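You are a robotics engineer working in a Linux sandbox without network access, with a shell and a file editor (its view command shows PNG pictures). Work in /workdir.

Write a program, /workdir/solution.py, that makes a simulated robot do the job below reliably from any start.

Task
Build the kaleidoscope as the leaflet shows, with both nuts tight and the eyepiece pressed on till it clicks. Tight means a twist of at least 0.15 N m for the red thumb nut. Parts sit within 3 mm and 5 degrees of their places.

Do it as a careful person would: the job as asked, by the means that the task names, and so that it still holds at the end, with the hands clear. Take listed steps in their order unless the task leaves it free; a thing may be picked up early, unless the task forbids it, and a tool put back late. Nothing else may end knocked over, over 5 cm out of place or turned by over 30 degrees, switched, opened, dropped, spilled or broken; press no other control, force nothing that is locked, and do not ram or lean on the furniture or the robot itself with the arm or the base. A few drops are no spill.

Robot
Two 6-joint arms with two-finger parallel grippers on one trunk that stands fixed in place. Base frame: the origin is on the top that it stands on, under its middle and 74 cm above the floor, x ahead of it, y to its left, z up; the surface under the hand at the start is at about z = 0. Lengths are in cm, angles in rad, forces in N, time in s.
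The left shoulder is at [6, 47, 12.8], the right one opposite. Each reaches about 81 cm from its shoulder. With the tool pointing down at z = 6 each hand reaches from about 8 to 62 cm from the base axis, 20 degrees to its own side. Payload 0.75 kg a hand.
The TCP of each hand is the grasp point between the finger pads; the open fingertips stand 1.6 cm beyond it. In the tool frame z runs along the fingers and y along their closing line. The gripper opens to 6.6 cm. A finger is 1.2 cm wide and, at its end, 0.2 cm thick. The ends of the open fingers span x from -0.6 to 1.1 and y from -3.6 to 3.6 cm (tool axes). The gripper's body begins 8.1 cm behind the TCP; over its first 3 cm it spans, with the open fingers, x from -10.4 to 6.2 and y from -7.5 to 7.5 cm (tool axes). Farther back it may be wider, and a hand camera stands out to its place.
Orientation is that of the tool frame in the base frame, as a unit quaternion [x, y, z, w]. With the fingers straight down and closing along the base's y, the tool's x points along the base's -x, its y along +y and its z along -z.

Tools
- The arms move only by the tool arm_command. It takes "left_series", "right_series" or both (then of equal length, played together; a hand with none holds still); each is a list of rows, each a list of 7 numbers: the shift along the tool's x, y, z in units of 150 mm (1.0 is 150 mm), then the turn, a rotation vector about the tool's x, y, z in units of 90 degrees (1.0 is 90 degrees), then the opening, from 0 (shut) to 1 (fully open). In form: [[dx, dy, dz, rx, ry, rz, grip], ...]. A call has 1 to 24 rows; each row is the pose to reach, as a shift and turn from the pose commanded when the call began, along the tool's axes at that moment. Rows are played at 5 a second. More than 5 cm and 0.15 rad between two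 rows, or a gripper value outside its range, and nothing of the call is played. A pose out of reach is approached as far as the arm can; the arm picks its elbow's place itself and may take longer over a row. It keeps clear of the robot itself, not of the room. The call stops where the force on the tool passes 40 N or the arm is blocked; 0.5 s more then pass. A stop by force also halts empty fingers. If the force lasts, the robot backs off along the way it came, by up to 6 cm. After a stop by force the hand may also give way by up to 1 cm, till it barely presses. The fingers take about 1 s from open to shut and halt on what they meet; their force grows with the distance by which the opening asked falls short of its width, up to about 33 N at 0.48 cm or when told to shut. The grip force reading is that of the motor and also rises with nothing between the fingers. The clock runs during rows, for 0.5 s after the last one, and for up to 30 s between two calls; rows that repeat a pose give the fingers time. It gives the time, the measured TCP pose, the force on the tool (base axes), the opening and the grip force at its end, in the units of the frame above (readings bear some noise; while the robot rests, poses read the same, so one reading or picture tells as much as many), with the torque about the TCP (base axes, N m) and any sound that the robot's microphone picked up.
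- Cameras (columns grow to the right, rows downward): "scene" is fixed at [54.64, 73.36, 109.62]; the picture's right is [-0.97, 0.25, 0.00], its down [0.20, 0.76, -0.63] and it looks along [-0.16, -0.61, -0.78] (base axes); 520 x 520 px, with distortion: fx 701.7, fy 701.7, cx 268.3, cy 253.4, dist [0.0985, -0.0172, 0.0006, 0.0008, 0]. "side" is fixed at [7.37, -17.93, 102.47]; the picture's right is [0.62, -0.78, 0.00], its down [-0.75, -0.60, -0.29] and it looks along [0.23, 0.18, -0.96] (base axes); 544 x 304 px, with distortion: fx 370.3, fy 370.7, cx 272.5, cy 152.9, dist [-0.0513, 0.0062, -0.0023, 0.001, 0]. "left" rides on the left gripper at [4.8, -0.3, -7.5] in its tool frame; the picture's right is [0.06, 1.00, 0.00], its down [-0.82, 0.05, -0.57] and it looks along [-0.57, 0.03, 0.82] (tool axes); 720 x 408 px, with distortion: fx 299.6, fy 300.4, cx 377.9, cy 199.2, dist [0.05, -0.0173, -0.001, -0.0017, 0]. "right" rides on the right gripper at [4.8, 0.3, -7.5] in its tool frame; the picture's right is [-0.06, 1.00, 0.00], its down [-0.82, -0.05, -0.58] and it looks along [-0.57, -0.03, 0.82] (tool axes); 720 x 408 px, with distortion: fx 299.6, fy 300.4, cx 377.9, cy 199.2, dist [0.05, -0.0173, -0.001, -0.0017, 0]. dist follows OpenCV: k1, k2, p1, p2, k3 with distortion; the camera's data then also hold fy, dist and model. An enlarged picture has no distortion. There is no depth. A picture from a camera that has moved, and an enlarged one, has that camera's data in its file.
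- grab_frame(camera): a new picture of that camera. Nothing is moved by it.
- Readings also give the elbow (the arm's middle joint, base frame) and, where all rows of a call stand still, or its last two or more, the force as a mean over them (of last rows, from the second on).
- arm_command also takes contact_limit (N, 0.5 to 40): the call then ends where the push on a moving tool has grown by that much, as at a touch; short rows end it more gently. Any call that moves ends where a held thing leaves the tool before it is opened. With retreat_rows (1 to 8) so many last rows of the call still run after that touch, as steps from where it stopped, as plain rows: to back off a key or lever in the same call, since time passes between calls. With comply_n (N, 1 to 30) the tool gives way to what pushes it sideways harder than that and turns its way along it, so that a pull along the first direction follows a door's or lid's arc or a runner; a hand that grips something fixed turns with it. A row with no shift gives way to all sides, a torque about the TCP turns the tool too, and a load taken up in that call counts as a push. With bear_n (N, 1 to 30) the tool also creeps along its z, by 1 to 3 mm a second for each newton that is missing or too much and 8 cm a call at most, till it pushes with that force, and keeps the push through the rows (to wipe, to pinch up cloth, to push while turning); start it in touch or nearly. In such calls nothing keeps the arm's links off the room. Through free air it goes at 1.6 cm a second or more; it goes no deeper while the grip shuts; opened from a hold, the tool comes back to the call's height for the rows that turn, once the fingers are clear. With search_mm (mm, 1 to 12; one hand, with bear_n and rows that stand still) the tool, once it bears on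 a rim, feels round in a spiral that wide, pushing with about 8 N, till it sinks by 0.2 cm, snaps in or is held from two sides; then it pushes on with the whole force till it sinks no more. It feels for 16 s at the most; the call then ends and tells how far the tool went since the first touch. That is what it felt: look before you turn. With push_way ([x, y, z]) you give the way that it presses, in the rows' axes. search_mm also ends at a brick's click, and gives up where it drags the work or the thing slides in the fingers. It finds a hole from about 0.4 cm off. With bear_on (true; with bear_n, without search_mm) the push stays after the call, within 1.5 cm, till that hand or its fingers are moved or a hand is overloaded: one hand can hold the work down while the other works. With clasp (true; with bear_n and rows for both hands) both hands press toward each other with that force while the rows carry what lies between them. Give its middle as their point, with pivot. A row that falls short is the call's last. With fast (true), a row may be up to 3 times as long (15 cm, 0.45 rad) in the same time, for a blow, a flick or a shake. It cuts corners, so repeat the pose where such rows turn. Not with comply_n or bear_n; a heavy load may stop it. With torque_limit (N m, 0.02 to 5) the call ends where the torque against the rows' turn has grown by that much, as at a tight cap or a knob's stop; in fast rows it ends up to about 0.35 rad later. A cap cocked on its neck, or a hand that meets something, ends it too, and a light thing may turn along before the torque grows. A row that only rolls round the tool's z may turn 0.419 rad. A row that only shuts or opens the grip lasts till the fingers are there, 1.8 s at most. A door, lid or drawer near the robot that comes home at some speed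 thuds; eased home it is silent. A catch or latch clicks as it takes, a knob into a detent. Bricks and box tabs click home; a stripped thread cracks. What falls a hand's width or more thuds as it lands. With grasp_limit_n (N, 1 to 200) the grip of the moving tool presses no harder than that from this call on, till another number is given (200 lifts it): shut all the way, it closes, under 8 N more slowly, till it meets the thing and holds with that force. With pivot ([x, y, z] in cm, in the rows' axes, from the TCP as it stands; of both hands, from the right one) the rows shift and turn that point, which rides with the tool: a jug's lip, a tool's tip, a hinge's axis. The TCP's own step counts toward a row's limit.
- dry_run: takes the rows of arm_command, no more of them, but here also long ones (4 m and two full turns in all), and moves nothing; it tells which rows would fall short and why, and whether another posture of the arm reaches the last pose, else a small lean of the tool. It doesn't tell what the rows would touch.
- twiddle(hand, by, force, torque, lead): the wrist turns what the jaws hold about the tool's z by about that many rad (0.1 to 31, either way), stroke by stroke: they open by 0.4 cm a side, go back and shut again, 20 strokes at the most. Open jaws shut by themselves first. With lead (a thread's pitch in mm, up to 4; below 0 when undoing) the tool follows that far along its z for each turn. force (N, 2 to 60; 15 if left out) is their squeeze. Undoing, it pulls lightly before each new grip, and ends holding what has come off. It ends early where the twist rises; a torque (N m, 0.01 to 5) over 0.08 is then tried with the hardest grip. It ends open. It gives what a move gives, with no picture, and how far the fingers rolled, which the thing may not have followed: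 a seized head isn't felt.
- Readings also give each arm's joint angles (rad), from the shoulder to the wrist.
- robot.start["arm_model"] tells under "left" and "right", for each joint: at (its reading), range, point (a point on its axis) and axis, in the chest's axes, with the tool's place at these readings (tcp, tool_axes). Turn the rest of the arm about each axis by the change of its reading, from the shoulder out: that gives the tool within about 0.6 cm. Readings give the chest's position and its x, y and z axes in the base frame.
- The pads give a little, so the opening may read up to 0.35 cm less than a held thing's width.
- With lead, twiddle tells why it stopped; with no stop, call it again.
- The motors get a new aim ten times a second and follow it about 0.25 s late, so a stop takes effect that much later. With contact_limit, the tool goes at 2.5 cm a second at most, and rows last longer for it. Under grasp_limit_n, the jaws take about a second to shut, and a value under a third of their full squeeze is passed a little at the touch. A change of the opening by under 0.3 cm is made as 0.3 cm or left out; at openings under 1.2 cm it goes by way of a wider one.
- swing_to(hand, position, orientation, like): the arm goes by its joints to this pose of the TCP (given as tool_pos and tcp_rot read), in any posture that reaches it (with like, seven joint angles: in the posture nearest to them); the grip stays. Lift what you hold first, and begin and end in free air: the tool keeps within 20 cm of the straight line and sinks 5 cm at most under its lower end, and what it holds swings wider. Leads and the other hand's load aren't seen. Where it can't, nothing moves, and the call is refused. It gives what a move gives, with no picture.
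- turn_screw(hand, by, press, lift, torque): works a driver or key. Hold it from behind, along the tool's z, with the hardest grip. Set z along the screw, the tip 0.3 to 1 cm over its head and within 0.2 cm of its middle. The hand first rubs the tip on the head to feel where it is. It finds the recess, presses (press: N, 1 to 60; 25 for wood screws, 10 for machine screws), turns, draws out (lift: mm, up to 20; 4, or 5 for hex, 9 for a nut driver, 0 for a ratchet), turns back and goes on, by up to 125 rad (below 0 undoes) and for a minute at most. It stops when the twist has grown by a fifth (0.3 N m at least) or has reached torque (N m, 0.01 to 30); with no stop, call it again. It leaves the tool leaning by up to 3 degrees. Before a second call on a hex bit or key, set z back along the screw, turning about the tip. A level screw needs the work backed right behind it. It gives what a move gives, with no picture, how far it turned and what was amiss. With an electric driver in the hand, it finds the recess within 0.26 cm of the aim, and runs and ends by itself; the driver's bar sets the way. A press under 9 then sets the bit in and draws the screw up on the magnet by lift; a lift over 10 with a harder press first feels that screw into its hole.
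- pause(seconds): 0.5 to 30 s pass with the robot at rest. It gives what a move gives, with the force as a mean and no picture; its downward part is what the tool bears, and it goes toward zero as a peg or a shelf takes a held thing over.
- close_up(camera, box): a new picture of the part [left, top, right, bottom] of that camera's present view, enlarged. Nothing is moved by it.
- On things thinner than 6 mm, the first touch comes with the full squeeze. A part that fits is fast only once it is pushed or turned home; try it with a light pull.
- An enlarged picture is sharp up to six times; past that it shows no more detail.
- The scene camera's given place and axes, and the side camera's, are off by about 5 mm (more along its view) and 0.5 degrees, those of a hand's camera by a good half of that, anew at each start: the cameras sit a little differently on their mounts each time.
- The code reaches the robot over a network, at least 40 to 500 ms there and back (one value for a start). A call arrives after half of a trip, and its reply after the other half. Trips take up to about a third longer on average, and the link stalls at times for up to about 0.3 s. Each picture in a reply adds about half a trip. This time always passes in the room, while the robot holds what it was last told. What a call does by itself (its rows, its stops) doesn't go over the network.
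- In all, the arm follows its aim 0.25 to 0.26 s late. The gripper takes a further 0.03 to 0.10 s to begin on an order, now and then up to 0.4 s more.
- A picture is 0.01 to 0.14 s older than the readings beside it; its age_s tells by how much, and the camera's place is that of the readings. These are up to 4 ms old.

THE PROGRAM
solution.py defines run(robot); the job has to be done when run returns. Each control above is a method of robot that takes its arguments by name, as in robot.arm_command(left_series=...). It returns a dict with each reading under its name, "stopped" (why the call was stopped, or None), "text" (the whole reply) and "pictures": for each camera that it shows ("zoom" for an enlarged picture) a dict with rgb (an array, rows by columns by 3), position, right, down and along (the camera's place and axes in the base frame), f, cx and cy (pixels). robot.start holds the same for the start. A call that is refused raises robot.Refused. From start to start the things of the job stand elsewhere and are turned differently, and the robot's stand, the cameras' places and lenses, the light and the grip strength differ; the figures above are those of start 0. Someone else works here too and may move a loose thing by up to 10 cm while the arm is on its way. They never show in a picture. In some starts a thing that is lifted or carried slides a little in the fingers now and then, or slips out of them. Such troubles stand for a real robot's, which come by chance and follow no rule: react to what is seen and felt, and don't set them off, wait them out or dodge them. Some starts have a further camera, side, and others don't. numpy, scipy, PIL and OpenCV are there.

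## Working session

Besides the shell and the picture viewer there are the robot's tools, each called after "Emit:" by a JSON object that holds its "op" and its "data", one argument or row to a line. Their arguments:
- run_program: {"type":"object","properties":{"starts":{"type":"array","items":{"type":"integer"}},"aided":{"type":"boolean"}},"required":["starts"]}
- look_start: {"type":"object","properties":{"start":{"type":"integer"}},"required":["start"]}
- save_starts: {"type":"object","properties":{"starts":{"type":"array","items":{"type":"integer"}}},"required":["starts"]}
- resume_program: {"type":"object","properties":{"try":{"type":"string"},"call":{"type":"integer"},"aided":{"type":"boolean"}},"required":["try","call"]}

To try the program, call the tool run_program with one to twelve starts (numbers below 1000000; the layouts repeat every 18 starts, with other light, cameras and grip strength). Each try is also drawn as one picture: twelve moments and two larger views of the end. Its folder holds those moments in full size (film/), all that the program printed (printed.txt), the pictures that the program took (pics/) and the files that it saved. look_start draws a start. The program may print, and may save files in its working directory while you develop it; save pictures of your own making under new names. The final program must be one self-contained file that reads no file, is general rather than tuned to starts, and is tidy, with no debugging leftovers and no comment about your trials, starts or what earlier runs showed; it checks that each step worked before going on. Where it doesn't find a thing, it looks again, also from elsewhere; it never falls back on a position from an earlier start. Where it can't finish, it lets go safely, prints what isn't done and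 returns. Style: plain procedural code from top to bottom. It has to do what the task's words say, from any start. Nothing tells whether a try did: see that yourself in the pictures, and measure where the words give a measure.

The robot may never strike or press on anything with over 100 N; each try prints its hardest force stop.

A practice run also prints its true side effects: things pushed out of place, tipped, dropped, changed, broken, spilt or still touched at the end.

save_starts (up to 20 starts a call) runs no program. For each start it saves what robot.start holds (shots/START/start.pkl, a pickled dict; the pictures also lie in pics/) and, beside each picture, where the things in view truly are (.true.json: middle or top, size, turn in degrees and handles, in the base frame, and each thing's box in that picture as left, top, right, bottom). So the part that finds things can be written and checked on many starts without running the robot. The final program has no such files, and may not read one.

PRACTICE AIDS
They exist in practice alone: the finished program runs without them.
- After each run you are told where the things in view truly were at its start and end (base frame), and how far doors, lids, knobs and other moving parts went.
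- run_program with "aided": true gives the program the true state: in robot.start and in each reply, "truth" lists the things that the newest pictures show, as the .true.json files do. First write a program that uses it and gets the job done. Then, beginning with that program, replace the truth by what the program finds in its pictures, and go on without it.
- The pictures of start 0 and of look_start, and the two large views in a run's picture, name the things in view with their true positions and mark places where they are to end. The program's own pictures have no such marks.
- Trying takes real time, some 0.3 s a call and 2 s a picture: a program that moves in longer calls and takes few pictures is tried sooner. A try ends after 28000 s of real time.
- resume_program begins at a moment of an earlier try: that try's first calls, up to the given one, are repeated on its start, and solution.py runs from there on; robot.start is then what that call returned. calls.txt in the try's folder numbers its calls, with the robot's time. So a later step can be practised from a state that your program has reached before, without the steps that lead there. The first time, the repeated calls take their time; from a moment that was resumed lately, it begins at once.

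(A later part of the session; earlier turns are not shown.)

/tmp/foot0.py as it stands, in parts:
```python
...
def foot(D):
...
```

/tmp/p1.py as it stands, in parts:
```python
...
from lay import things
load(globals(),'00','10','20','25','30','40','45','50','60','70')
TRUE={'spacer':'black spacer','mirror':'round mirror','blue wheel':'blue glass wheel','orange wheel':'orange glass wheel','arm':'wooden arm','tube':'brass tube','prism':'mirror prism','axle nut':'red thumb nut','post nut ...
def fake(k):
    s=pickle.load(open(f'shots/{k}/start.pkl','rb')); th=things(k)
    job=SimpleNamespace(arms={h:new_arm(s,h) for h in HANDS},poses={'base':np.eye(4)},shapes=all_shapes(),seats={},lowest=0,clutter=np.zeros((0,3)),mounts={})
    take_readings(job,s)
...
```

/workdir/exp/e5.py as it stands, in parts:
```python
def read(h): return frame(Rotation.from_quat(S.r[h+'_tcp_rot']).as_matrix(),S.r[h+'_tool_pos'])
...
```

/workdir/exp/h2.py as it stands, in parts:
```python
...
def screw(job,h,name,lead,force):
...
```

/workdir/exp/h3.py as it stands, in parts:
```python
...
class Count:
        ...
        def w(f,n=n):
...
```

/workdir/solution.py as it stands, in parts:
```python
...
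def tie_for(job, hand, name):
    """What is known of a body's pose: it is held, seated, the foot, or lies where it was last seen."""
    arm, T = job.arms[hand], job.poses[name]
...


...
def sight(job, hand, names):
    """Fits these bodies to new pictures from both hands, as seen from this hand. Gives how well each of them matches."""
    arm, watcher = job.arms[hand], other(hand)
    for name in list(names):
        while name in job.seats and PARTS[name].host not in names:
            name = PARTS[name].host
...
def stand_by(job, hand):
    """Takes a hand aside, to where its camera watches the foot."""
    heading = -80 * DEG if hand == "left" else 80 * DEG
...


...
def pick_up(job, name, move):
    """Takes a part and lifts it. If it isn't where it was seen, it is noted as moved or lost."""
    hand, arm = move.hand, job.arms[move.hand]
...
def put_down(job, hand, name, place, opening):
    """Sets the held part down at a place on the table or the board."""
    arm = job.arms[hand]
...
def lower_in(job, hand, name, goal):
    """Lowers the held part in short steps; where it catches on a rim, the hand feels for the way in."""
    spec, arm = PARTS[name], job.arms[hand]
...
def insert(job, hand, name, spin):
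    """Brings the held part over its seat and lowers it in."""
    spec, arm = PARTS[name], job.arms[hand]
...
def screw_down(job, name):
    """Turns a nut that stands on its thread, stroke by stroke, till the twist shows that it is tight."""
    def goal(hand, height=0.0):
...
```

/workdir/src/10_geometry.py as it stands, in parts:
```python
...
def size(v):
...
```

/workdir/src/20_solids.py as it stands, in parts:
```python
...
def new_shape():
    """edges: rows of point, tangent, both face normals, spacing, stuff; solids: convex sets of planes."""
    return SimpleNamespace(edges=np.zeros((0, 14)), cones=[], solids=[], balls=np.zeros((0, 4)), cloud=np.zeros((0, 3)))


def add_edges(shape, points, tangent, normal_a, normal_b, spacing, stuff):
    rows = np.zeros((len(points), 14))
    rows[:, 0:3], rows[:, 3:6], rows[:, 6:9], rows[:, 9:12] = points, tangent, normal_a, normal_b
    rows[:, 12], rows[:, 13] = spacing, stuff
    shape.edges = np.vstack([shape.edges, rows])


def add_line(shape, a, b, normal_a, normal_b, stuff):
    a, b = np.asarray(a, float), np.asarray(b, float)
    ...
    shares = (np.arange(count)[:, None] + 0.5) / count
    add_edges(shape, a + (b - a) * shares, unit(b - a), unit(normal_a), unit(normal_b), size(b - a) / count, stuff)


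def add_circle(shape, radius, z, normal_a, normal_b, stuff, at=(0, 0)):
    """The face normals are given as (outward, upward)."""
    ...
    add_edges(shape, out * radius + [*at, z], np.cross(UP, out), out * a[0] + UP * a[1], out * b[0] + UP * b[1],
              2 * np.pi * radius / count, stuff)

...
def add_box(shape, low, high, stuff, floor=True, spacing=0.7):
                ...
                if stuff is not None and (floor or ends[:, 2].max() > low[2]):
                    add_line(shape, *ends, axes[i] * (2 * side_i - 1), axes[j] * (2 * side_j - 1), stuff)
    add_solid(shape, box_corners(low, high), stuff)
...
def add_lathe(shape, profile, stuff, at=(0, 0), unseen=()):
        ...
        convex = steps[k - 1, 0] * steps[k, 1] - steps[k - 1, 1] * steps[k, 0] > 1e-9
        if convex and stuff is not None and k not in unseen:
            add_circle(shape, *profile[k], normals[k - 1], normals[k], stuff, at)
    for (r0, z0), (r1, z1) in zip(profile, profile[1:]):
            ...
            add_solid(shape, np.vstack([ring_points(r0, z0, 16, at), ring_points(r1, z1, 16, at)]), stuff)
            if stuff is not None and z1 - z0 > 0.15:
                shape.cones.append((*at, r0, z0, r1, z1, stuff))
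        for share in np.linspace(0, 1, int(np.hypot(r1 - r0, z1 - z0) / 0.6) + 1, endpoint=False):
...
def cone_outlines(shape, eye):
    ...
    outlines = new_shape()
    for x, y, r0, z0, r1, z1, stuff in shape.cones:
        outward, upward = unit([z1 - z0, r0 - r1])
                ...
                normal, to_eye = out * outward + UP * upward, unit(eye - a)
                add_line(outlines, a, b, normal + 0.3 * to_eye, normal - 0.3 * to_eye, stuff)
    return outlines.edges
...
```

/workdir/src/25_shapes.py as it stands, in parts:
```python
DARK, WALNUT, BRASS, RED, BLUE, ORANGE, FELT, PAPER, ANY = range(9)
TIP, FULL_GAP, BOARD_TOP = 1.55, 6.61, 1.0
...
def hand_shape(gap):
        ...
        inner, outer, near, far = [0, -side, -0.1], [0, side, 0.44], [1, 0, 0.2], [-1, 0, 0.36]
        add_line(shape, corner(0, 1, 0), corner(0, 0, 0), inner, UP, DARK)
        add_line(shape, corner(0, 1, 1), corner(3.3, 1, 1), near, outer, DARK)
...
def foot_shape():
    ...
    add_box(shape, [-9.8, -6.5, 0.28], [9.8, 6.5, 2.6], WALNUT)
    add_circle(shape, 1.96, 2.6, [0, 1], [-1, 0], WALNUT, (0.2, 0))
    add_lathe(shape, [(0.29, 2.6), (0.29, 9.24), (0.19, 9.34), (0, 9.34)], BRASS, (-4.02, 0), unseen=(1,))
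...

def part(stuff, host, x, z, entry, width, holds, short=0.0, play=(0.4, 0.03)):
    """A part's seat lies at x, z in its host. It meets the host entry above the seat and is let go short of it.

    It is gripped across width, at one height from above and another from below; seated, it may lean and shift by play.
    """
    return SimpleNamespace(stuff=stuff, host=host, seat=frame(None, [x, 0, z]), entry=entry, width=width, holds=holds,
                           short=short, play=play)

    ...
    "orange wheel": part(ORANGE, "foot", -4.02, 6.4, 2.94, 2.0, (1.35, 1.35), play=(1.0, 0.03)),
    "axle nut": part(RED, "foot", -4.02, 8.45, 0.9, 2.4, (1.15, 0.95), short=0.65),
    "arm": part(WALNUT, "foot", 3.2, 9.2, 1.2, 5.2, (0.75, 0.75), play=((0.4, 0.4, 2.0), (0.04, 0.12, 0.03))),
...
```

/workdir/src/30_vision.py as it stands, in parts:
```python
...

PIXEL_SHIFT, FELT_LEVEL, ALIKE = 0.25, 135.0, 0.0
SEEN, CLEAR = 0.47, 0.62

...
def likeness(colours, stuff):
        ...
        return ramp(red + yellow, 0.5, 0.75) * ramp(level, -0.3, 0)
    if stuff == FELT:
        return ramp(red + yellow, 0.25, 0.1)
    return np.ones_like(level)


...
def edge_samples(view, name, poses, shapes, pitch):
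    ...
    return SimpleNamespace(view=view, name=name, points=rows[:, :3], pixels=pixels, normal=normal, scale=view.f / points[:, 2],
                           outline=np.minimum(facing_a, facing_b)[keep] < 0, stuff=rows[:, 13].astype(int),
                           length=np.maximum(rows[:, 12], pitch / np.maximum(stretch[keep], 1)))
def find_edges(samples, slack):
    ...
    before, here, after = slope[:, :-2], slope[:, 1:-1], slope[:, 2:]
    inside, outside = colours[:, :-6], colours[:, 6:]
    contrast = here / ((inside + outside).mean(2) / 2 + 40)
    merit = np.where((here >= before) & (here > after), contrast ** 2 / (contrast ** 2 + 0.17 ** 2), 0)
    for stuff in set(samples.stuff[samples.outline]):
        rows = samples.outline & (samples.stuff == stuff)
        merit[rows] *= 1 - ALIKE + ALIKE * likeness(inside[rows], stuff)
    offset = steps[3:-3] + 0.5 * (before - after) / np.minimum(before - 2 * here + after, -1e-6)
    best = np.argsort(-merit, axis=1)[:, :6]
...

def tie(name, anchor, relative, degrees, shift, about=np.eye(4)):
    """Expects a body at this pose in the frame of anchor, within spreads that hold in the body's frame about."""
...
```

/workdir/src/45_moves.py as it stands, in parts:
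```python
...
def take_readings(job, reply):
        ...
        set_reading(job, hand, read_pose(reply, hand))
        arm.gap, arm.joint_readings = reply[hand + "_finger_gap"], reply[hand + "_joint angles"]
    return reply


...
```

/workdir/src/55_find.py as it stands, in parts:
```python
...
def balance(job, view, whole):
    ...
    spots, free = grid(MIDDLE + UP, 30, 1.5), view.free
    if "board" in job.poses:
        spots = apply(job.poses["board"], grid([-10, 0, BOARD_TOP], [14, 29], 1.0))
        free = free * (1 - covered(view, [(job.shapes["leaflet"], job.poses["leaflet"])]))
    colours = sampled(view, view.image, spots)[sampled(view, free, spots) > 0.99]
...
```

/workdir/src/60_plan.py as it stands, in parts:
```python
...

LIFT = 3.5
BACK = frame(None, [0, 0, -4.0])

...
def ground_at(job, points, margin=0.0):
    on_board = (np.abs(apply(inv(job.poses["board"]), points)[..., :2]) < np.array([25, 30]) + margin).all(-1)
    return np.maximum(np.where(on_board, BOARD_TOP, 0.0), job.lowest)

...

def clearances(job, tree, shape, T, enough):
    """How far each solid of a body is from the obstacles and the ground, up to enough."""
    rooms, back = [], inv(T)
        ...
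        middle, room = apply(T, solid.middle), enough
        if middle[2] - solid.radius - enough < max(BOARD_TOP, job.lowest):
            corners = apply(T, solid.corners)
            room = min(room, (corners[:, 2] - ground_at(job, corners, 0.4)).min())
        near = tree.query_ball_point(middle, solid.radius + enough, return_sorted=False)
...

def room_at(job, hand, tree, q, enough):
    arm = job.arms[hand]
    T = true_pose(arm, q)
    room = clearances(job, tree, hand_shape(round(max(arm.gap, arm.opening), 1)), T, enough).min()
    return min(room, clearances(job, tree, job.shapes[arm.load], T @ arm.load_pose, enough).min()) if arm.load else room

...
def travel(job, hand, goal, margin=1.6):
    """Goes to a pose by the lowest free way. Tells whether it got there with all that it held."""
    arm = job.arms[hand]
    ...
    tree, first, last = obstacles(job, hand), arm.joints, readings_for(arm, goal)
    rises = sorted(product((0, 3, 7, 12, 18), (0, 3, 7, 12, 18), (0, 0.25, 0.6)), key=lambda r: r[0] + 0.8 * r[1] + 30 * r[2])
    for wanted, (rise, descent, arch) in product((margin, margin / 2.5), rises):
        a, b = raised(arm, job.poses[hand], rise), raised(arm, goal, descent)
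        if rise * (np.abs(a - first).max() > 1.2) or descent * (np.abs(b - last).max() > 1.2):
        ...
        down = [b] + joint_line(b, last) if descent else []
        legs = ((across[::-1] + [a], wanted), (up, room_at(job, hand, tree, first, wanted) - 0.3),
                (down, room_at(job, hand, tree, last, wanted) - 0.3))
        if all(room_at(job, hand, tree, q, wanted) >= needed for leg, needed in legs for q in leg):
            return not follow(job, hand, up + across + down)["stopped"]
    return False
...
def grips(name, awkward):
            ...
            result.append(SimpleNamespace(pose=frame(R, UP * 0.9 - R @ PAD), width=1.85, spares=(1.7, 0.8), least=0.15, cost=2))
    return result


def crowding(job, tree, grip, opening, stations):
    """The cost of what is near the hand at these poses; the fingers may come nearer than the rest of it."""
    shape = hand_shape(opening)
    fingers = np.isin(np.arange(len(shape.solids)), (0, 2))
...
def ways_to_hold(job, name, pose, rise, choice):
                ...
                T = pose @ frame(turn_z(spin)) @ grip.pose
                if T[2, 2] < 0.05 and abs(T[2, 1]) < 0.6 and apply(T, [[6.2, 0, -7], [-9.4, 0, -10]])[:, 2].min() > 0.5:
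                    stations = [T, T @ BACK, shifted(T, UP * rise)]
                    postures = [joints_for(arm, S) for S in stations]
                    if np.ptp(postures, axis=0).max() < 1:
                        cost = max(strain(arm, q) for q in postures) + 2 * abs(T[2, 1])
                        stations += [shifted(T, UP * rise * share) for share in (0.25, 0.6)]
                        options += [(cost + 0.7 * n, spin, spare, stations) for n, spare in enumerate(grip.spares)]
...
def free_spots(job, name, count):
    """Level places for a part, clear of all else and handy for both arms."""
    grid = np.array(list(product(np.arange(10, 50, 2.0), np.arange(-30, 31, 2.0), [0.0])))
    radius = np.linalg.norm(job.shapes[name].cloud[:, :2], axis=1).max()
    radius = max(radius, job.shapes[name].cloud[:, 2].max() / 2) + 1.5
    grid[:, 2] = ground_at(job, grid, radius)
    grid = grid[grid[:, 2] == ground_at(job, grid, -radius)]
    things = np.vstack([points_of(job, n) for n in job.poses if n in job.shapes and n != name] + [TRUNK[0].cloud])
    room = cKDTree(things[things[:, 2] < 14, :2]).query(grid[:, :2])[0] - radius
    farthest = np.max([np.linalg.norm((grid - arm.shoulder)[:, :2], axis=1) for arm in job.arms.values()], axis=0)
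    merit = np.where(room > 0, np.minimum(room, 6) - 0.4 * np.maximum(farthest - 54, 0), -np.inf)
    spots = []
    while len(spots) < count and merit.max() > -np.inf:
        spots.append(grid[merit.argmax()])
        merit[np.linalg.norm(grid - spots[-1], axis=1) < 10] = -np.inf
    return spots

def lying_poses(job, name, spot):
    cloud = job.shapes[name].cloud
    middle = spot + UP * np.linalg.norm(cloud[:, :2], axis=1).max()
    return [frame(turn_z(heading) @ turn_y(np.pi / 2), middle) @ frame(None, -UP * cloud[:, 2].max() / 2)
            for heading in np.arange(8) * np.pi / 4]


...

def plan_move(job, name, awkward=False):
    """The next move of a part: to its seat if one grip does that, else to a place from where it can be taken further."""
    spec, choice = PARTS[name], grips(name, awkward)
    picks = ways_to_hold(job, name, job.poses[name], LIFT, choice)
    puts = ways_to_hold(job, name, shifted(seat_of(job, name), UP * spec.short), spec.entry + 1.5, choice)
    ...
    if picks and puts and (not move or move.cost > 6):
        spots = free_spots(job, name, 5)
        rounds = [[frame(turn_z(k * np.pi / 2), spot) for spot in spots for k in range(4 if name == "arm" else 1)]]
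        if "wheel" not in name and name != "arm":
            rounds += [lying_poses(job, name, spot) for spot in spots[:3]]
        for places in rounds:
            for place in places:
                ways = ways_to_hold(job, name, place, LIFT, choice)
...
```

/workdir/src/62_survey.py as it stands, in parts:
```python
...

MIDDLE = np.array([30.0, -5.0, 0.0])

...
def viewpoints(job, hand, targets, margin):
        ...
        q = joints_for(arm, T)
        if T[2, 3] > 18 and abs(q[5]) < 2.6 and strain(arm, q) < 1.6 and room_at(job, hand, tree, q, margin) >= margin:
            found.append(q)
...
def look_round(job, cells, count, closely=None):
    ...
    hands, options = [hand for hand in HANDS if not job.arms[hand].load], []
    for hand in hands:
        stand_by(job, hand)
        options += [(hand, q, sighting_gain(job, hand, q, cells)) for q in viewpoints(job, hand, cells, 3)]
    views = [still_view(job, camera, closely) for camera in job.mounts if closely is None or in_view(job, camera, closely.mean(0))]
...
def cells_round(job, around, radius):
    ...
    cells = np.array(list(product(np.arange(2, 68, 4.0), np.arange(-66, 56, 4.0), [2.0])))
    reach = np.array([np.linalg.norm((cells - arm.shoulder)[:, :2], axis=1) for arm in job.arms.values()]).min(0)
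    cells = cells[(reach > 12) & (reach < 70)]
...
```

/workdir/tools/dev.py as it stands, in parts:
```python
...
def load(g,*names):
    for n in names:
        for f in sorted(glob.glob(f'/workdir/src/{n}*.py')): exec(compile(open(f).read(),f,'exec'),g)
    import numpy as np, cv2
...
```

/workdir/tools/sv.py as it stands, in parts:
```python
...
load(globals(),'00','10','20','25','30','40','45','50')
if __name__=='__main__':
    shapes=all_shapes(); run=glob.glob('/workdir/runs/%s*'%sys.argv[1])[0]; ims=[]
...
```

```bash
cd /workdir && cp -r src /tmp/src_ctx5 && cat > /tmp/ed1.py <<'E'
import re
def sub(f,*pairs):
    p='/workdir/src/'+f; s=open(p).read()
    for a,b in zip(pairs[::2],pairs[1::2]):
        assert s.count(a)>=1,(f,a); s=s.replace(a,b)
    open(p,'w').write(s)
if __name__=='__main__':
  sub('20_solids.py',
 'both face normals, spacing, stuff; solids','both face normals and spacing; solids','np.zeros((0, 14))','np.zeros((0, 13))',
 'normal_b, spacing, stuff):\n    rows = np.zeros((len(points), 14))\n    rows[:, 0:3], rows[:, 3:6], rows[:, 6:9], rows[:, 9:12] = points, tangent, normal_a, normal_b\n    rows[:, 12], rows[:, 13] = spacing, stuff\n',
 'normal_b, spacing):\n    rows = np.zeros((len(points), 13))\n    rows[:, 0:3], rows[:, 3:6], rows[:, 6:9], rows[:, 9:12], rows[:, 12] = points, tangent, normal_a, normal_b, spacing\n',
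 'def add_line(shape, a, b, normal_a, normal_b, stuff)','def add_line(shape, a, b, normal_a, normal_b)',
 'size(b - a) / count, stuff)','size(b - a) / count)',
 'normal_b, stuff, at=(0, 0))','normal_b, at=(0, 0))','2 * np.pi * radius / count, stuff)','2 * np.pi * radius / count)',
 '(2 * side_j - 1), stuff)','(2 * side_j - 1))','if convex and stuff is not None and k','if convex and k','normals[k], stuff, at)','normals[k], at)',
 'if stuff is not None and z1 - z0 > 0.15','if z1 - z0 > 0.15','r1, z1, stuff))','r1, z1))','r1, z1, stuff in shape.cones','r1, z1 in shape.cones','0.3 * to_eye, stuff)','0.3 * to_eye)',
 '    return result\n','    return result\n\n\n# ---------------------------------------------------------------- the things\n\n')
  p='/workdir/src/25_shapes.py'; L=open(p).read().split('\n')
  L=[re.sub(r', (DARK|WALNUT|BRASS|ANY|PAPER)(?=[,)])','',l) if ('add_line' in l or 'add_circle' in l) else l for l in L]
  open(p,'w').write('\n'.join(L).replace('PAPER, ANY = range(9)','PAPER = range(8)'))
  sub('30_vision.py','PIXEL_SHIFT, FELT_LEVEL, ALIKE = 0.25, 135.0, 0.0','PIXEL_SHIFT, FELT_LEVEL = 0.25, 135.0',
 '    if stuff == FELT:\n        return ramp(red + yellow, 0.25, 0.1)\n    return np.ones_like(level)\n','    return ramp(red + yellow, 0.25, 0.1)\n',
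 ' < 0, stuff=rows[:, 13].astype(int),',' < 0,',
 '    inside, outside = colours[:, :-6], colours[:, 6:]\n    contrast = here / ((inside + outside).mean(2) / 2 + 40)\n','    contrast = here / ((colours[:, :-6] + colours[:, 6:]).mean(2) / 2 + 40)\n',
 '    for stuff in set(samples.stuff[samples.outline]):\n        rows = samples.outline & (samples.stuff == stuff)\n        merit[rows] *= 1 - ALIKE + ALIKE * likeness(inside[rows], stuff)\n','')
  sub('60_plan.py','LIFT = 3.5\n','LIFT, HIGH = 3.5, 13.0\n',
 'return np.maximum(np.where(on_board, BOARD_TOP, 0.0), job.lowest)','return np.where(on_board, BOARD_TOP, 0.0)',
 'def clearances(job, tree, shape, T, enough):\n    """How far each solid of a body is from the obstacles and the ground, up to enough."""','def clearances(job, tree, shape, T, enough, floor=0.0):\n    """How far each solid of a body is from the obstacles, the ground and the height floor, up to enough."""',
 'max(BOARD_TOP, job.lowest)','max(BOARD_TOP, floor)','(corners[:, 2] - ground_at(job, corners, 0.4)).min()','(corners[:, 2] - np.maximum(ground_at(job, corners, 0.4), floor)).min()',
 '''def room_at(job, hand, tree, q, enough):
    arm = job.arms[hand]
    T = true_pose(arm, q)
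    room = clearances(job, tree, hand_shape(round(max(arm.gap, arm.opening), 1)), T, enough).min()
''','''def room_at(job, hand, tree, q, enough, floor=0.0):
    arm = job.arms[hand]
    T = true_pose(arm, q)
    room = clearances(job, tree, hand_shape(round(max(arm.gap, arm.opening), 1)), T, enough, floor).min()
''',
 '''    """Goes to a pose by the lowest free way. Tells whether it got there with all that it held."""''',
 '''    """Goes to a pose by a free way: low with a load, else over all that may stand unseen. Tells whether it got there."""''',
 '''    for wanted, (rise, descent, arch) in product((margin, margin / 2.5), rises):
''','''    wishes = [(margin, HIGH)] * (not arm.load and size((goal - job.poses[hand])[:2, 3]) > 4) + [(margin, 0), (margin / 2.5, 0)]
    for (wanted, floor), (rise, descent, arch) in product(wishes, rises):
''',
 '''        legs = ((across[::-1] + [a], wanted), (up, room_at(job, hand, tree, first, wanted) - 0.3),
                (down, room_at(job, hand, tree, last, wanted) - 0.3))
        if all(room_at(job, hand, tree, q, wanted) >= needed for leg, needed in legs for q in leg):
''','''        legs = (([a] + across[::-1], wanted, floor), (up, near_first, 0), (down, near_last, 0))
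        if all(room_at(job, hand, tree, q, wanted, low) >= min(needed, wanted) for leg, needed, low in legs for q in leg):
''',
 '''    rises = sorted(''','''    near_first, near_last = (room_at(job, hand, tree, q, margin) - 0.3 for q in (first, last))
    rises = sorted(''',
 '''                if T[2, 2] < 0.05 and abs(T[2, 1]) < 0.6 and apply(T, [[6.2, 0, -7], [-9.4, 0, -10]])[:, 2].min() > 0.5:
''','''                cameras = apply(T, [[6.2, 0, -7], [-9.4, 0, -10]])
                if T[2, 2] < 0.05 and abs(T[2, 1]) < 0.6 and cameras[:, 2].min() > 0.5:
''',
 '''                        cost = max(strain(arm, q) for q in postures) + 2 * abs(T[2, 1])
''','''                        low_over_table = any(point[2] < 4 and ground_at(job, point) == 0 for point in cameras)
                        cost = max(strain(arm, q) for q in postures) + 2 * abs(T[2, 1]) + 2 * low_over_table
''')
  sub('62_survey.py','room_at(job, hand, tree, q, margin) >= margin','room_at(job, hand, tree, q, margin, HIGH) >= margin')
E
./py /tmp/ed1.py && grep -n "ANY\|lowest" src/*.py; diff /tmp/src_ctx5/25_shapes.py src/25_shapes.py | grep '^>' | cut -c1-150
```

```text
src/80_run.py:9:                          greys={}, clicked=False, lowest=13.0, rng=np.random.default_rng(0))
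> DARK, WALNUT, BRASS, RED, BLUE, ORANGE, FELT, PAPER = range(8)
>         add_line(shape, corner(0, 1, 0), corner(0, 0, 0), inner, UP)
>         add_line(shape, corner(0, 1, 1), corner(3.3, 1, 1), near, outer)
>         add_line(shape, corner(0, 0, 0), corner(4.5, 0, 0), far, inner)
>         add_line(shape, corner(0, 1, 0), corner(3, 1, 0), near, inner)
>     add_circle(shape, 1.96, 2.6, [0, 1], [-1, 0], (0.2, 0))
>     add_circle(shape, 1.0, 0.45, [0, 1], [1, 0])
>     add_circle(shape, 1.65, 1.9, [0, 1], [0, 1])
>     add_circle(shape, 1.85, 1.39, [0, 1], [-1, 0], (-3.0, 0))
>         add_line(shape, R @ [0.64, -0.64, 1.39] + [3.6, 0, 0], R @ [0.64, 0.64, 1.39] + [3.6, 0, 0], UP, -R[:, 0])
>         add_line(shape, a + UP * 1.35, a + UP * 9.9, -c, -b)
>         add_line(shape, a + UP * 11.78, b + UP * 11.78, UP, -c)
>         add_circle(shape, outer, 3.2, [1, 0], [0, 1], at)
>         add_line(shape, low + side * across, high + side * across, face, [1, side, -0.5])
>     add_line(shape, low - across, low + across, face, [0.4, 0, -1])
>     add_line(shape, high - across, high + across, face, [1, 0, 0])
```

```bash
cd /workdir && cat > /tmp/ed2.py <<'E'
from ed1 import sub
sub('30_vision.py','SEEN, CLEAR = 0.47, 0.62','SEEN, CLEAR, SURE = 0.47, 0.62, 0.8')
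sub('45_moves.py','''reply[hand + "_joint angles"]
''','''reply[hand + "_joint angles"]
    job.clicked |= any(sound in reply["text"].partition("heard:")[2] for sound in ("snap", "click"))
''')
sub('60_plan.py','''    """Level places for a part, clear of all else and handy for both arms."""
    grid = np.array(list(product(np.arange(10, 50, 2.0), np.arange(-30, 31, 2.0), [0.0])))
''','''    """Level places for a part, on the board or before it, clear of all else and handy for both arms."""
    cells = grid([30, 0, 0], [20, 30], 2.0).reshape(-1, 3)
    cells = cells[np.abs(apply(inv(job.poses["board"]), cells)[:, 1]) < 26]
''','grid[:, 2] = ground_at(job, grid, radius)\n    grid = grid[grid[:, 2] == ground_at(job, grid, -radius)]','cells[:, 2] = ground_at(job, cells, radius)\n    cells = cells[cells[:, 2] == ground_at(job, cells, -radius)]',
'query(grid[:, :2])','query(cells[:, :2])','norm((grid - arm.shoulder)','norm((cells - arm.shoulder)','np.maximum(farthest - 54, 0), -np.inf)','np.maximum(farthest - 54, 0) + cells[:, 2], -np.inf)',
'spots.append(grid[merit','spots.append(cells[merit','norm(grid - spots[-1]','norm(cells - spots[-1]',
'''def lying_poses(job, name, spot):
    cloud = job.shapes[name].cloud
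    middle = spot + UP * np.linalg.norm(cloud[:, :2], axis=1).max()
    return [frame(turn_z(heading) @ turn_y(np.pi / 2), middle) @ frame(None, -UP * cloud[:, 2].max() / 2)
            for heading in np.arange(8) * np.pi / 4]
''','''def spare_places(job, name):
    """Groups of poses in which a part can be left for a while: upright, lying and upside down."""
    spots, cloud = free_spots(job, name, 5), job.shapes[name].cloud
    radius, height = np.linalg.norm(cloud[:, :2], axis=1).max(), cloud[:, 2].max()
    upright = [frame(turn_z(k * np.pi / 2), spot) for spot in spots for k in range(4 if name == "arm" else 1)]
    lying = [[frame(turn_z(k * np.pi / 4) @ turn_y(np.pi / 2), spot + UP * radius) @ frame(None, -UP * height / 2) for k in range(8)]
             for spot in spots[:3]]
    upside_down = [frame(turn_y(np.pi), spot + UP * height) for spot in spots]
    return [upright] if "wheel" in name or name == "arm" else [upright, *lying, upside_down]
''',
'''def plan_move(''','''def lift_for(job, name):
    """How far a part has to go straight up to come free."""
    x, y, height = (inv(seat_of(job, name)) @ job.poses[name])[:3, 3]
    return max(LIFT, PARTS[name].entry + 1.7 - height) if np.hypot(x, y) < 1 else LIFT


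def plan_move(''','job.poses[name], LIFT, choice)','job.poses[name], lift_for(job, name), choice)',
'''        spots = free_spots(job, name, 5)
        rounds = [[frame(turn_z(k * np.pi / 2), spot) for spot in spots for k in range(4 if name == "arm" else 1)]]
        if "wheel" not in name and name != "arm":
            rounds += [lying_poses(job, name, spot) for spot in spots[:3]]
        for places in rounds:
''','''        for places in spare_places(job, name):
''',
'''def crowding(''','''def presses(name):
    """How the fingertips can stand just over the top of a part, in the form of its grips."""
    result, top = [], UP * 2.8
    for lean in range(-45, 46, 15):
        R = tool_turn(0, lean * DEG)
        T = frame(R, top - R @ [0.4 - 0.5 * np.sign(lean), 0, TIP])
        result.append(SimpleNamespace(pose=T, width=2.0, spares=(0,), least=0.15, cost=abs(lean) / 20))
    return result


def crowding(''')
sub('62_survey.py','MIDDLE = np.array([30.0, -5.0, 0.0])','MIDDLE, TABLE = np.array([30.0, -5.0, 0.0]), (38, 60)')
open('/workdir/src/62_survey.py','a').write('''

def find_at(job, name, places):
    """Looks closely at the first of these places, one by one, till the part is clearly seen at one of them."""
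    for T in places[:5]:
        middle = middle_of(job, name, T)
        radius = np.linalg.norm(apply(T, job.shapes[name].cloud) - middle, axis=1).max() + 0.3
        cube = box_corners([-1] * 3, [1] * 3)
        T, score = best_pose(job, look_round(job, middle + 0.7 * cube, 2, middle + radius * cube), name, T)
        if score > CLEAR:
            job.poses[name] = T @ frame(turn_y(np.pi), UP * 1.8) if name == "spacer" and T[2, 2] < 0 else T
            return True
    return False


def search_for(job, name):
    """Looks for a part in its seat, round the place where it was last, all over the table and on top of other things."""
    last = job.last_seen.get(name, MIDDLE) * [1, 1, 0]
    if PARTS[name].host in ("foot", *job.seats) and size((last - seat_of(job, name)[:3, 3])[:2]) < 2:
        if find_at(job, name, [seat_of(job, name)]):
            return True
    for middle, half, count, lifts in ((last, (16, 16), 3, (0, 2.6)), (MIDDLE, TABLE, 8, (0,)),
                                       (last, (16, 16), 4, (0, 1.4, 2.6, 5, 7, 10.6)), (MIDDLE, TABLE, 8, (0, 1.4))):
        views = look_round(job, cells_round(job, middle, max(half)), count)
        if find_at(job, name, likely_places(job, views, name, grid(middle, half, 0.5), lifts)):
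            return True
    return False


def find_foot_again(job):
    return any(find_fixture(job, look_round(job, cells_round(job, job.poses["foot"][:3, 3], 12), count), "foot") for count in (2, 5))
''')
E
./py /tmp/ed2.py
cat > src/70_work.py <<'E'


# ---------------------------------------------------------------- close looks

def carry_mounted(job):
    for name, seat in job.seats.items():
        job.poses[name] = job.poses[PARTS[name].host] @ seat


def tie_for(job, hand, name, doubted):
    """What is known of a body's pose: it is held, seated, the foot, or lies where it was last seen."""
    arm, T = job.arms[hand], job.poses[name]
    if name == arm.load:
        return tie(name, hand, arm.load_pose, [2, 6, 3], [0.3, 0.12, 0.3], inv(arm.load_pose) @ frame(None, PAD))
    if name == "foot":
        return tie(name, "base", levelled(T, BOARD_TOP), [0.25, 0.25, 2], [0.5, 0.5, 0.12])
    if name in job.seats:
        return tie(name, PARTS[name].host, job.seats[name], *((2.5, [0.15, 0.15, 0.4]) if doubted else PARTS[name].play))
    return tie(name, "base", T, [2, 2, 8], [0.8, 0.8, 0.12], frame(T[:3, :3].T, middle_of(job, name, np.eye(4))))


def other_poses(job, hand, name, doubted):
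    """How else a part may be, against what holds it: slid or swung in the fingers, or higher or lower in its seat."""
    arm, spec = job.arms[hand], PARTS.get(name)
    if name == arm.load:
        return [frame(turn_y(angle), PAD + [x, 0, z]) @ shifted(arm.load_pose, -PAD)
                for angle, x, z in product((0, -0.25, 0.25), (0, -0.6, 0.6), (0, -0.6, 0.6))]
    if doubted:
        return [frame(job.seats[name][:3, :3], spec.seat[:3, 3] + UP * height) for height in np.arange(0, spec.entry + 0.4, 0.4)]
    return []


def best_relative(job, views, fit, tied, others):
    """Tries a tied part at other poses; gives the one that the pictures confirm clearly better, if any."""
    def merit(result):
        share, length = match(result, tied.name)
        return (share - 0.4) * length

    best, found = 1.2 * max(merit(fit), 0) + 1, None
    for relative in others:
        poses = {**fit.poses, tied.name: fit.poses[tied.anchor] @ relative}
        ties = [SimpleNamespace(**{**vars(tied), "relative": relative})]
        trial = adjust(poses, job.shapes, [(view, tied.name) for view in views], ties, 0.3)
        if merit(trial) > best:
            best, found = merit(trial), inv(fit.poses[tied.anchor]) @ trial.poses[tied.name]
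    return found


def in_view(job, camera, point):
    x, y, z = apply(inv(job.poses[camera] @ job.mounts[camera]), point)
    return abs(x) < z and abs(y) < 0.6 * z


def sight(job, hand, names, doubted=False):
    """Fits these bodies to new pictures from both hands, as seen from this hand. Gives how well each of them matches.

    With doubted, the last of them may well be out of its seat.
    """
    arm, watcher, last = job.arms[hand], other(hand), names[-1]
    while names[0] in job.seats:
        names = [PARTS[names[0]].host] + names
    points = np.vstack([points_of(job, name)[::9] for name in names])
    cameras = [hand] + [watcher] * bool("foot" in names and in_view(job, watcher, points.mean(0)))
    views = [close_view(job, camera, points) for camera in cameras]
    ties = [tie(watcher, "base", job.poses[watcher], 0.2, 0.1)] + [tie_for(job, hand, name, doubted and name == last) for name in names]
    poses, sightings = dict(job.poses), [(view, name) for view in views for name in names]
    if names[0] != arm.load:
        shift = best_shift(views[-1], names[0], poses, job.shapes, 1.5)[0]
        along = (poses[cameras[-1]] @ views[-1].mount)[:3, 3] - poses[names[0]][:3, 3]
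        shift -= along * shift[2] / max(along[2], 0.4 * size(along))
        for name in [names[0]] + list(job.seats) * (names[0] == "foot"):
            poses[name] = shifted(poses[name], shift)
    fit = adjust(poses, job.shapes, sightings, ties, 0.3)
    if match(fit, last)[0] < SURE:
        relative = best_relative(job, views, fit, ties[-1], other_poses(job, hand, last, doubted))
        if relative is not None:
            ties[-1].relative = relative
            fit = adjust({**fit.poses, last: fit.poses[ties[-1].anchor] @ relative}, job.shapes, sightings, ties, 0.3)
    matches = {name: match(fit, name)[0] for name in names}
    for name in (name for name in names if matches[name] > SEEN):
        job.poses[name] = fit.poses[name]
        if name == arm.load:
            arm.load_pose = inv(job.poses[hand]) @ fit.poses[name]
        elif name in job.seats:
            job.seats[name] = inv(fit.poses[PARTS[name].host]) @ fit.poses[name]
    carry_mounted(job)
    return matches


def stand_by(job, hand):
    """Takes a hand aside, to where its camera watches the foot."""
    heading = -80 * DEG if hand == "left" else 80 * DEG
    goal = looking_pose(job, hand, job.poses["foot"][:3, 3] + UP * 7, heading, 33 * DEG, 44)
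    if size(goal[:3, 3] - job.poses[hand][:3, 3]) > 4 and not job.arms[hand].load:
        travel(job, hand, goal)


def lose(job, name):
    job.last_seen[name] = job.poses.pop(name)[:3, 3]
    job.seats.pop(name, None)


def height_over_seat(job, name):
    return (inv(seat_of(job, name)) @ job.poses[name])[2, 3]


def sits_right(job, name):
    """Whether a part, as last seen, stands straight in its seat or, if it is a nut, on its thread."""
    off = inv(seat_of(job, name)) @ job.poses[name]
    turned = size(turn_of(off[:3, :3])) if name == "arm" else lean_of(off)
    return size(off[:2, 3]) < 0.25 and -0.3 < off[2, 3] < PARTS[name].thread + 0.25 and turned < 4 * DEG


def is_seated(job, hand, name):
    """Looks whether a part sits right. If it doesn't, it is noted as loose or as lost."""
    if sight(job, hand, [name], doubted=True)[name] <= SEEN:
        lose(job, name)
    elif not sits_right(job, name):
        job.seats.pop(name)
    return name in job.seats


# ---------------------------------------------------------------- handling parts

def grips_it(job, hand):
    arm = job.arms[hand]
    return arm.opening == 0 and abs(arm.gap - arm.load_width + 0.12) < 0.4


def let_go(job, hand, opening):
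    arm = job.arms[hand]
    arm.load, arm.opening = None, opening
    follow(job, hand, [arm.joints])
    glide(job, hand, job.poses[hand] @ BACK)


def pick_up(job, name, move):
    """Takes a part and lifts it. If it isn't where it was seen, it is noted as moved or lost."""
    hand, arm, lift = move.hand, job.arms[move.hand], lift_for(job, name)
    arm.opening, arm.load_width, planned = move.opening, move.width, job.poses[name] @ move.grip
    if travel(job, hand, planned @ BACK) and sight(job, hand, [name])[name] > SEEN:
        goal = job.poses[name] @ move.grip
        if size(goal[:3, 3] - planned[:3, 3]) > 0.8:
            return False
        if not glide(job, hand, goal)["stopped"] and settle(job, hand, goal, 0.12):
            set_opening(job, hand, 0)
        if grips_it(job, hand):
            arm.load, arm.load_pose = name, inv(job.poses[hand]) @ job.poses[name]
            glide(job, hand, shifted(job.poses[hand], UP * lift), 1.0)
        if grips_it(job, hand):
            return True
        let_go(job, hand, move.opening)
    lose(job, name)
    return False


def put_down(job, hand, name, place, opening):
    """Sets the held part down at a place on the table or the board."""
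    arm = job.arms[hand]
    if travel(job, hand, shifted(place @ inv(arm.load_pose), UP * 2.5)) and grips_it(job, hand):
        sight(job, hand, [name])
        glide(job, hand, shifted(place @ inv(arm.load_pose), UP * 0.3))
        glide(job, hand, shifted(place @ inv(arm.load_pose), UP * -0.15), 0.8)
        job.poses[name] = shifted(job.poses[name], UP * (place[2, 3] - job.poses[name][2, 3]))
        let_go(job, hand, opening)


def set_aside(job, hand, name):
    """Frees a hand of a part that didn't get to its place: it is put down somewhere else, unless it has slipped out."""
    arm = job.arms[hand]
    held = SimpleNamespace(pose=inv(arm.load_pose), width=arm.load_width, spares=(0.8,), least=-0.2, cost=0)
    for place in sum(spare_places(job, name), []):
        way = grips_it(job, hand) and ways_to_hold(job, name, place, LIFT, [held]).get((hand, 0))
        if way:
            put_down(job, hand, name, place @ frame(turn_z(way.spin)), way.opening)
    if arm.load:
        let_go(job, hand, min(arm.load_width + 0.8, FULL_GAP))
        lose(job, name)


def lower_in(job, hand, name, goal):
    """Lowers the held part in short steps; where it catches on a rim, the hand feels for the way in."""
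    spec, arm = PARTS[name], job.arms[hand]
    for height in list(np.arange(spec.entry - 0.6, spec.short + 0.1, -1.4)) + [spec.short - 0.2]:
        stopped = glide(job, hand, goal(height), 0.8)["stopped"]
        if not grips_it(job, hand):
            return False
        if stopped or height_over_seat(job, name) > height + 0.42:
            play(job, hand, [np.zeros(6)], bear_n=8, search_mm=4, push_way=(arm.command[:3, :3].T @ -UP).tolist())
            break
    return grips_it(job, hand) and height_over_seat(job, name) < spec.short + 0.3


def insert(job, hand, name, spin):
    """Brings the held part over its seat and lowers it in."""
    spec, arm = PARTS[name], job.arms[hand]

    def goal(height):
        return seat_of(job, name) @ frame(turn_z(spin), UP * height) @ inv(arm.load_pose)

    for _ in range(4):
        planned = goal(spec.entry + 1.7)
        if strain(arm, joints_for(arm, planned)) == np.inf or not travel(job, hand, planned) or not grips_it(job, hand):
            return False
        matches = sight(job, hand, [spec.host, name])
        if matches["foot"] <= SEEN and not find_foot_again(job):
            return False
        if min(matches.values()) <= SEEN or size(goal(spec.entry + 1.7)[:3, 3] - planned[:3, 3]) > 1.2:
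            continue
        glide(job, hand, goal(spec.entry + 0.35))
        settle(job, hand, goal(spec.entry + 0.35), point=arm.load_pose[:3, 3])
        if lower_in(job, hand, name, goal):
            return True
        if not grips_it(job, hand):
            return False
        glide(job, hand, shifted(job.poses[hand], UP * (spec.entry + 1.7 - height_over_seat(job, name))), 0.8)
    return False


def screw_down(job, name):
    """Turns a nut that stands on its thread, stroke by stroke, till the twist shows that it is tight."""
    def goal(height=0.0):
        nut = apply(seat_of(job, name), UP * (height_over_seat(job, name) + height + 0.35 + TIP))
        q = readings_for(arm, frame(tool_turn(0), nut) @ small_pose(arm.errors[6:12]))
        return true_pose(arm, np.append(q[:5], -2.8))

    hand = min(HANDS, key=lambda h: size(job.poses[name][:3, 3] - job.arms[h].shoulder))
    arm = job.arms[hand]
    stand_by(job, other(hand))
    arm.opening, arm.load_width = 3.6, PARTS[name].width
    if not travel(job, hand, goal(2.5)):
        return False
    for stroke in range(14):
        if min(sight(job, hand, [name], doubted=True).values()) <= SEEN:
            break
        glide(job, hand, goal())
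        settle(job, hand, goal())
        set_opening(job, hand, 0)
        if not grips_it(job, hand):
            break
        if height_over_seat(job, name) > 0.5:
            follow(job, hand, [arm.joints], push=-UP * 4)
        if roll(job, hand, 2.8 - arm.joints[5], torque_limit=0.25)["stopped"]:
            let_go(job, hand, 3.4)
            return is_seated(job, hand, name) and height_over_seat(job, name) < 0.2
        set_opening(job, hand, 3.3)
        roll(job, hand, -2.8 - arm.joints[5])
    let_go(job, hand, 3.4)
    is_seated(job, hand, name)
    return False


def press_on(job, name):
    """Presses on a part with both fingertips, harder and harder, till it clicks."""
    ways = ways_to_hold(job, name, job.poses[name], 0, presses(name))
    if ways and not job.clicked:
        (hand, _), way = min(ways.items(), key=lambda item: item[1].cost + item[1].grip.cost)
        arm, stance = job.arms[hand], frame(turn_z(way.spin)) @ way.grip.pose
        stand_by(job, other(hand))
        arm.opening = way.opening
        if not travel(job, hand, job.poses[name] @ stance @ BACK) or not is_seated(job, hand, name):
            return False
        goal = job.poses[name] @ stance
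        glide(job, hand, goal)
        settle(job, hand, goal)
        for force in range(6, 45, 5):
            if follow(job, hand, [readings_for(arm, shifted(goal, UP * -0.5))], push=-UP * force)["stopped"] or job.clicked:
                break
        glide(job, hand, goal @ BACK)
        return is_seated(job, hand, name) and job.clicked
    return job.clicked
E
cat > src/80_run.py <<'E'


# ---------------------------------------------------------------- the job

def new_job(robot):
    start = robot.start
    job = SimpleNamespace(robot=robot, arms={hand: new_arm(start, hand) for hand in HANDS}, shapes=all_shapes(),
                          poses={"base": np.eye(4)}, mounts={}, seats={}, last_seen={}, greys={}, clicked=False,
                          undone=list(PARTS), rng=np.random.default_rng(0))
    for camera, picture in start["pictures"].items():
        job.mounts[camera] = job.arms[camera].read_mount if camera in HANDS else np.eye(4)
        job.poses[camera] = camera_pose(picture)
    take_readings(job, start)
    return job


def mount_part(job, name):
    """Takes a part from wherever it is to its seat. Tells whether it is seen there."""
    spec = PARTS[name]
    for _ in range(12):
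        if name not in job.poses and not search_for(job, name):
            return False
        if sits_right(job, name):
            job.seats[name] = inv(job.poses[spec.host]) @ job.poses[name]
            return True
        move = plan_move(job, name)
        if move is None:
            lose(job, name)
            continue
        hand, job.clicked = move.hand, False
        stand_by(job, other(hand))
        if not pick_up(job, name, move):
            continue
        if move.place is not None:
            put_down(job, hand, name, move.place @ frame(turn_z(move.spin)), move.release)
        elif insert(job, hand, name, move.spin):
            job.seats[name] = spec.seat @ frame(turn_z(move.spin), UP * spec.thread)
            let_go(job, hand, move.release)
            carry_mounted(job)
            if is_seated(job, hand, name):
                return True
        if job.arms[hand].load:
            set_aside(job, hand, name)
    return False


def do_step(job, name):
    """One step of the leaflet: the part is seated, then a nut is tightened and the eyepiece pressed home."""
    for _ in range(4):
        if name not in job.seats and not mount_part(job, name):
            return False
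        if screw_down(job, name) if PARTS[name].thread else name != "eyepiece" or press_on(job, name):
            return True
    return False


def build(job):
    views = survey(job)
    if views is None:
        print("The board and the foot were not found.")
        return
    for name in sorted(PARTS, key=FINDING_ORDER.index):
        if not find_at(job, name, likely_places(job, views, name, grid(MIDDLE, TABLE, 0.5), (0,))):
            search_for(job, name)
    while job.undone and do_step(job, job.undone[0]):
        job.undone.pop(0)


def clear_hands(job):
    for hand, arm in job.arms.items():
        if arm.load:
            set_aside(job, hand, arm.load)
        if "foot" in job.poses:
            stand_by(job, hand)


def run(robot):
    job = new_job(robot)
    for task in (build, clear_hands):
        try:
            task(job)
        except robot.Refused as refusal:
            print("The robot refused a call:", refusal)
    print("Not done: " + ", ".join(job.undone) + "." if job.undone else "The kaleidoscope is built.")
E
cat > /tmp/ed3.py <<'E'
from ed1 import sub
sub('25_shapes.py','short=0.0, play=(0.4, 0.03)):','short=0.0, play=(0.4, 0.03), thread=0.0):',
'''seated, it may lean and shift by play.
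''','''seated, it may lean and shift by play.
    A nut has the length thread left to go when it first stands on its screw.
''','short=short, play=play)','short=short, play=play, thread=thread)','short=0.65)','short=0.65, thread=0.6)')
open('/workdir/src/25_shapes.py','a').write('FINDING_ORDER = ("orange wheel", "blue wheel", "arm", "tube", "axle nut", "post nut", "eyepiece", "prism", "spacer", "mirror")\n')
sub('60_plan.py','''def presses(name):''','''def presses(height):''','''    """How the fingertips can stand just over the top of a part, in the form of its grips."""
    result, top = [], UP * 2.8
''','''    """How the lowest edges of the fingertips can stand at this height on a part's axis, in the form of its grips."""
    result = []
''','frame(R, top - R @','frame(R, UP * height - R @')
sub('70_work.py','presses(name))','presses(job.shapes[name].cloud[:, 2].max() + 0.5))')
E
./py /tmp/ed3.py; cat > /tmp/q2.py <<'E'
from p1 import *
load(globals(),'55','62')
for p in presses(2.8): print(apply(p.pose,[[.91,0,TIP],[-.11,0,TIP]]).round(2).tolist())
for k in (1,2,7,14):
    job=fake(k)
    for n in PARTS: job.poses[n]=seat_of(job,n)
    W=ways_to_hold(job,'eyepiece',job.poses['eyepiece'],0,presses(2.8)); print(k,{(h[0],i):round(w.cost+w.grip.cost,1) for (h,i),w in W.items()})
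E
./py /tmp/q2.py
```

```text
[[-0.01, 0.0, 2.81], [0.71, 0.0, 2.09]]
[[-0.01, 0.0, 2.8], [0.87, 0.0, 2.3]]
[[-0.01, 0.0, 2.8], [0.98, 0.0, 2.54]]
[[-0.51, 0.0, 2.8], [0.51, 0.0, 2.8]]
[[-0.98, 0.0, 2.54], [0.01, 0.0, 2.8]]
[[-0.87, 0.0, 2.3], [0.01, 0.0, 2.8]]
[[-0.71, 0.0, 2.09], [0.01, 0.0, 2.81]]Traceback (most recent call last):
  File "/tmp/q2.py", line 5, in <module>
    job=fake(k)
  File "/tmp/p1.py", line 8, in fake
    take_readings(job,s)
    ~~~~~~~~~~~~~^^^^^^^
  File "/workdir/src/45_moves.py", line 25, in take_readings
    job.clicked |= any(sound in reply["text"].partition("heard:")[2] for sound in ("snap", "click"))
    ^^^^^^^^^^^
AttributeError: 'types.SimpleNamespace' object has no attribute 'clicked'
```

```bash
cd /workdir && cat > /tmp/ed4.py <<'E'
from ed1 import sub
sub('60_plan.py','[0.4 - 0.5 * np.sign(lean), 0, TIP]','[0.4 + 0.5 * np.sign(lean), 0, TIP]')
sub('70_work.py','''def stand_by(job, hand):
    """Takes a hand aside, to where its camera watches the foot."""
    heading = -80 * DEG if hand == "left" else 80 * DEG
    goal = looking_pose(job, hand, job.poses["foot"][:3, 3] + UP * 7, heading, 33 * DEG, 44)
    if size(goal[:3, 3] - job.poses[hand][:3, 3]) > 4 and not job.arms[hand].load:
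        travel(job, hand, goal)
''','''def stand_by(job, hands=HANDS):
    """Takes empty hands aside, to where their cameras watch the foot, and opens them."""
    for hand in (hand for hand in hands if not job.arms[hand].load):
        heading = -80 * DEG if hand == "left" else 80 * DEG
        goal = looking_pose(job, hand, job.poses["foot"][:3, 3] + UP * 7, heading, 33 * DEG, 44)
        if size(goal[:3, 3] - job.poses[hand][:3, 3]) > 4 and travel(job, hand, goal) and job.arms[hand].opening < FULL_GAP:
            set_opening(job, hand, FULL_GAP)
''','stand_by(job, other(hand))','stand_by(job)')
sub('80_run.py','stand_by(job, other(hand))','stand_by(job)','''        if "foot" in job.poses:
            stand_by(job, hand)
''','''    if "board" in job.poses:
        stand_by(job)
''')
sub('62_survey.py','''    for hand in hands:
        stand_by(job, hand)
        options''','''    stand_by(job)
    for hand in hands:
        options''','stand_by(job, hand)','stand_by(job, [hand])')
E
./py /tmp/ed4.py; sed -i 's/lowest=0,clutter=np.zeros((0,3)),/clicked=False,/' /tmp/p1.py; cp /tmp/p1.py tools/p1.py; cp /tmp/ed1.py tools/ed1.py; sed -i "s/'50','60','70'/'50','55','60','62','70'/" /tmp/p1.py tools/p1.py; ./py /tmp/q2.py | tail -4; ./py /tmp/p1.py 0 1 5 7 9
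```

```text
1 {('l', 0): np.float64(3.6), ('l', 1): np.float64(3.0), ('l', 5): np.float64(2.5), ('l', 6): np.float64(3.4), ('r', 0): np.float64(3.5), ('r', 1): np.float64(2.7), ('r', 2): np.float64(2.1), ('r', 4): np.float64(1.8), ('r', 5): np.float64(2.5), ('r', 6): np.float64(3.3)}
2 {('l', 0): np.float64(3.6), ('l', 1): np.float64(3.0), ('l', 5): np.float64(2.5), ('l', 6): np.float64(3.4), ('r', 0): np.float64(3.5), ('r', 1): np.float64(2.7), ('r', 2): np.float64(2.1), ('r', 4): np.float64(1.8), ('r', 5): np.float64(2.5), ('r', 6): np.float64(3.3)}
7 {('l', 0): np.float64(3.5), ('l', 1): np.float64(2.9), ('l', 5): np.float64(2.5), ('l', 6): np.float64(3.4), ('r', 0): np.float64(3.5), ('r', 1): np.float64(2.7), ('r', 2): np.float64(1.9), ('r', 3): np.float64(1.4), ('r', 4): np.float64(1.7), ('r', 5): np.float64(2.4), ('r', 6): np.float64(3.4)}
14 {('l', 0): np.float64(3.6), ('l', 1): np.float64(3.0), ('l', 5): np.float64(2.5), ('l', 6): np.float64(3.4), ('r', 0): np.float64(3.5), ('r', 1): np.float64(2.7), ('r', 2): np.float64(2.0), ('r', 4): np.float64(1.8), ('r', 5): np.float64(2.5), ('r', 6): np.float64(3.3)}
0 6s spacer: l15(2.2); mirror: l15(2.5); blue wheel: l15(3.0); orange wheel: r0(1.8); axle nut: l90(8.6)>14,-6/90 r60(2.9); arm: r15(3.8); post nut: r0(1.2); tube: r15(1.7); prism: r45(2.6); eyepiece: l30(2.6)
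1 5s spacer: l0(1.9); mirror: r0(2.2); blue wheel: l0(2.5); orange wheel: r0(2.5); axle nut: r75(4.3); arm: r0(1.9); post nut: l90(8.5)>14,-6/90 r60(2.8); tube: r15(1.8); prism: l45(2.5); eyepiece: l30(2.4)
5 4s spacer: l0(1.4); mirror: l0(1.6); blue wheel: l0(1.7); orange wheel: r15(3.1); axle nut: r15(2.4); arm: r0(2.3); post nut: r0(1.3); tube: r60(3.5); prism: l30(1.9); eyepiece: l15(1.8)
7 4s spacer: l15(3.4); mirror: l0(4.2); blue wheel: r30(4.4); orange wheel: r0(1.7); axle nut: l30(2.3); arm: r0(2.4); post nut: l0(1.3); tube: r75(2.9); prism: r30(2.2); eyepiece: l30(2.1)
9 6s spacer: l60(7.4); mirror: l0(1.6); blue wheel: l0(1.8); orange wheel: r15(3.1); axle nut: r90(9.3); arm: r0(2.3); post nut: r15(2.7); tube: r15(1.8); prism: l30(1.9); eyepiece: l15(1.7)
```

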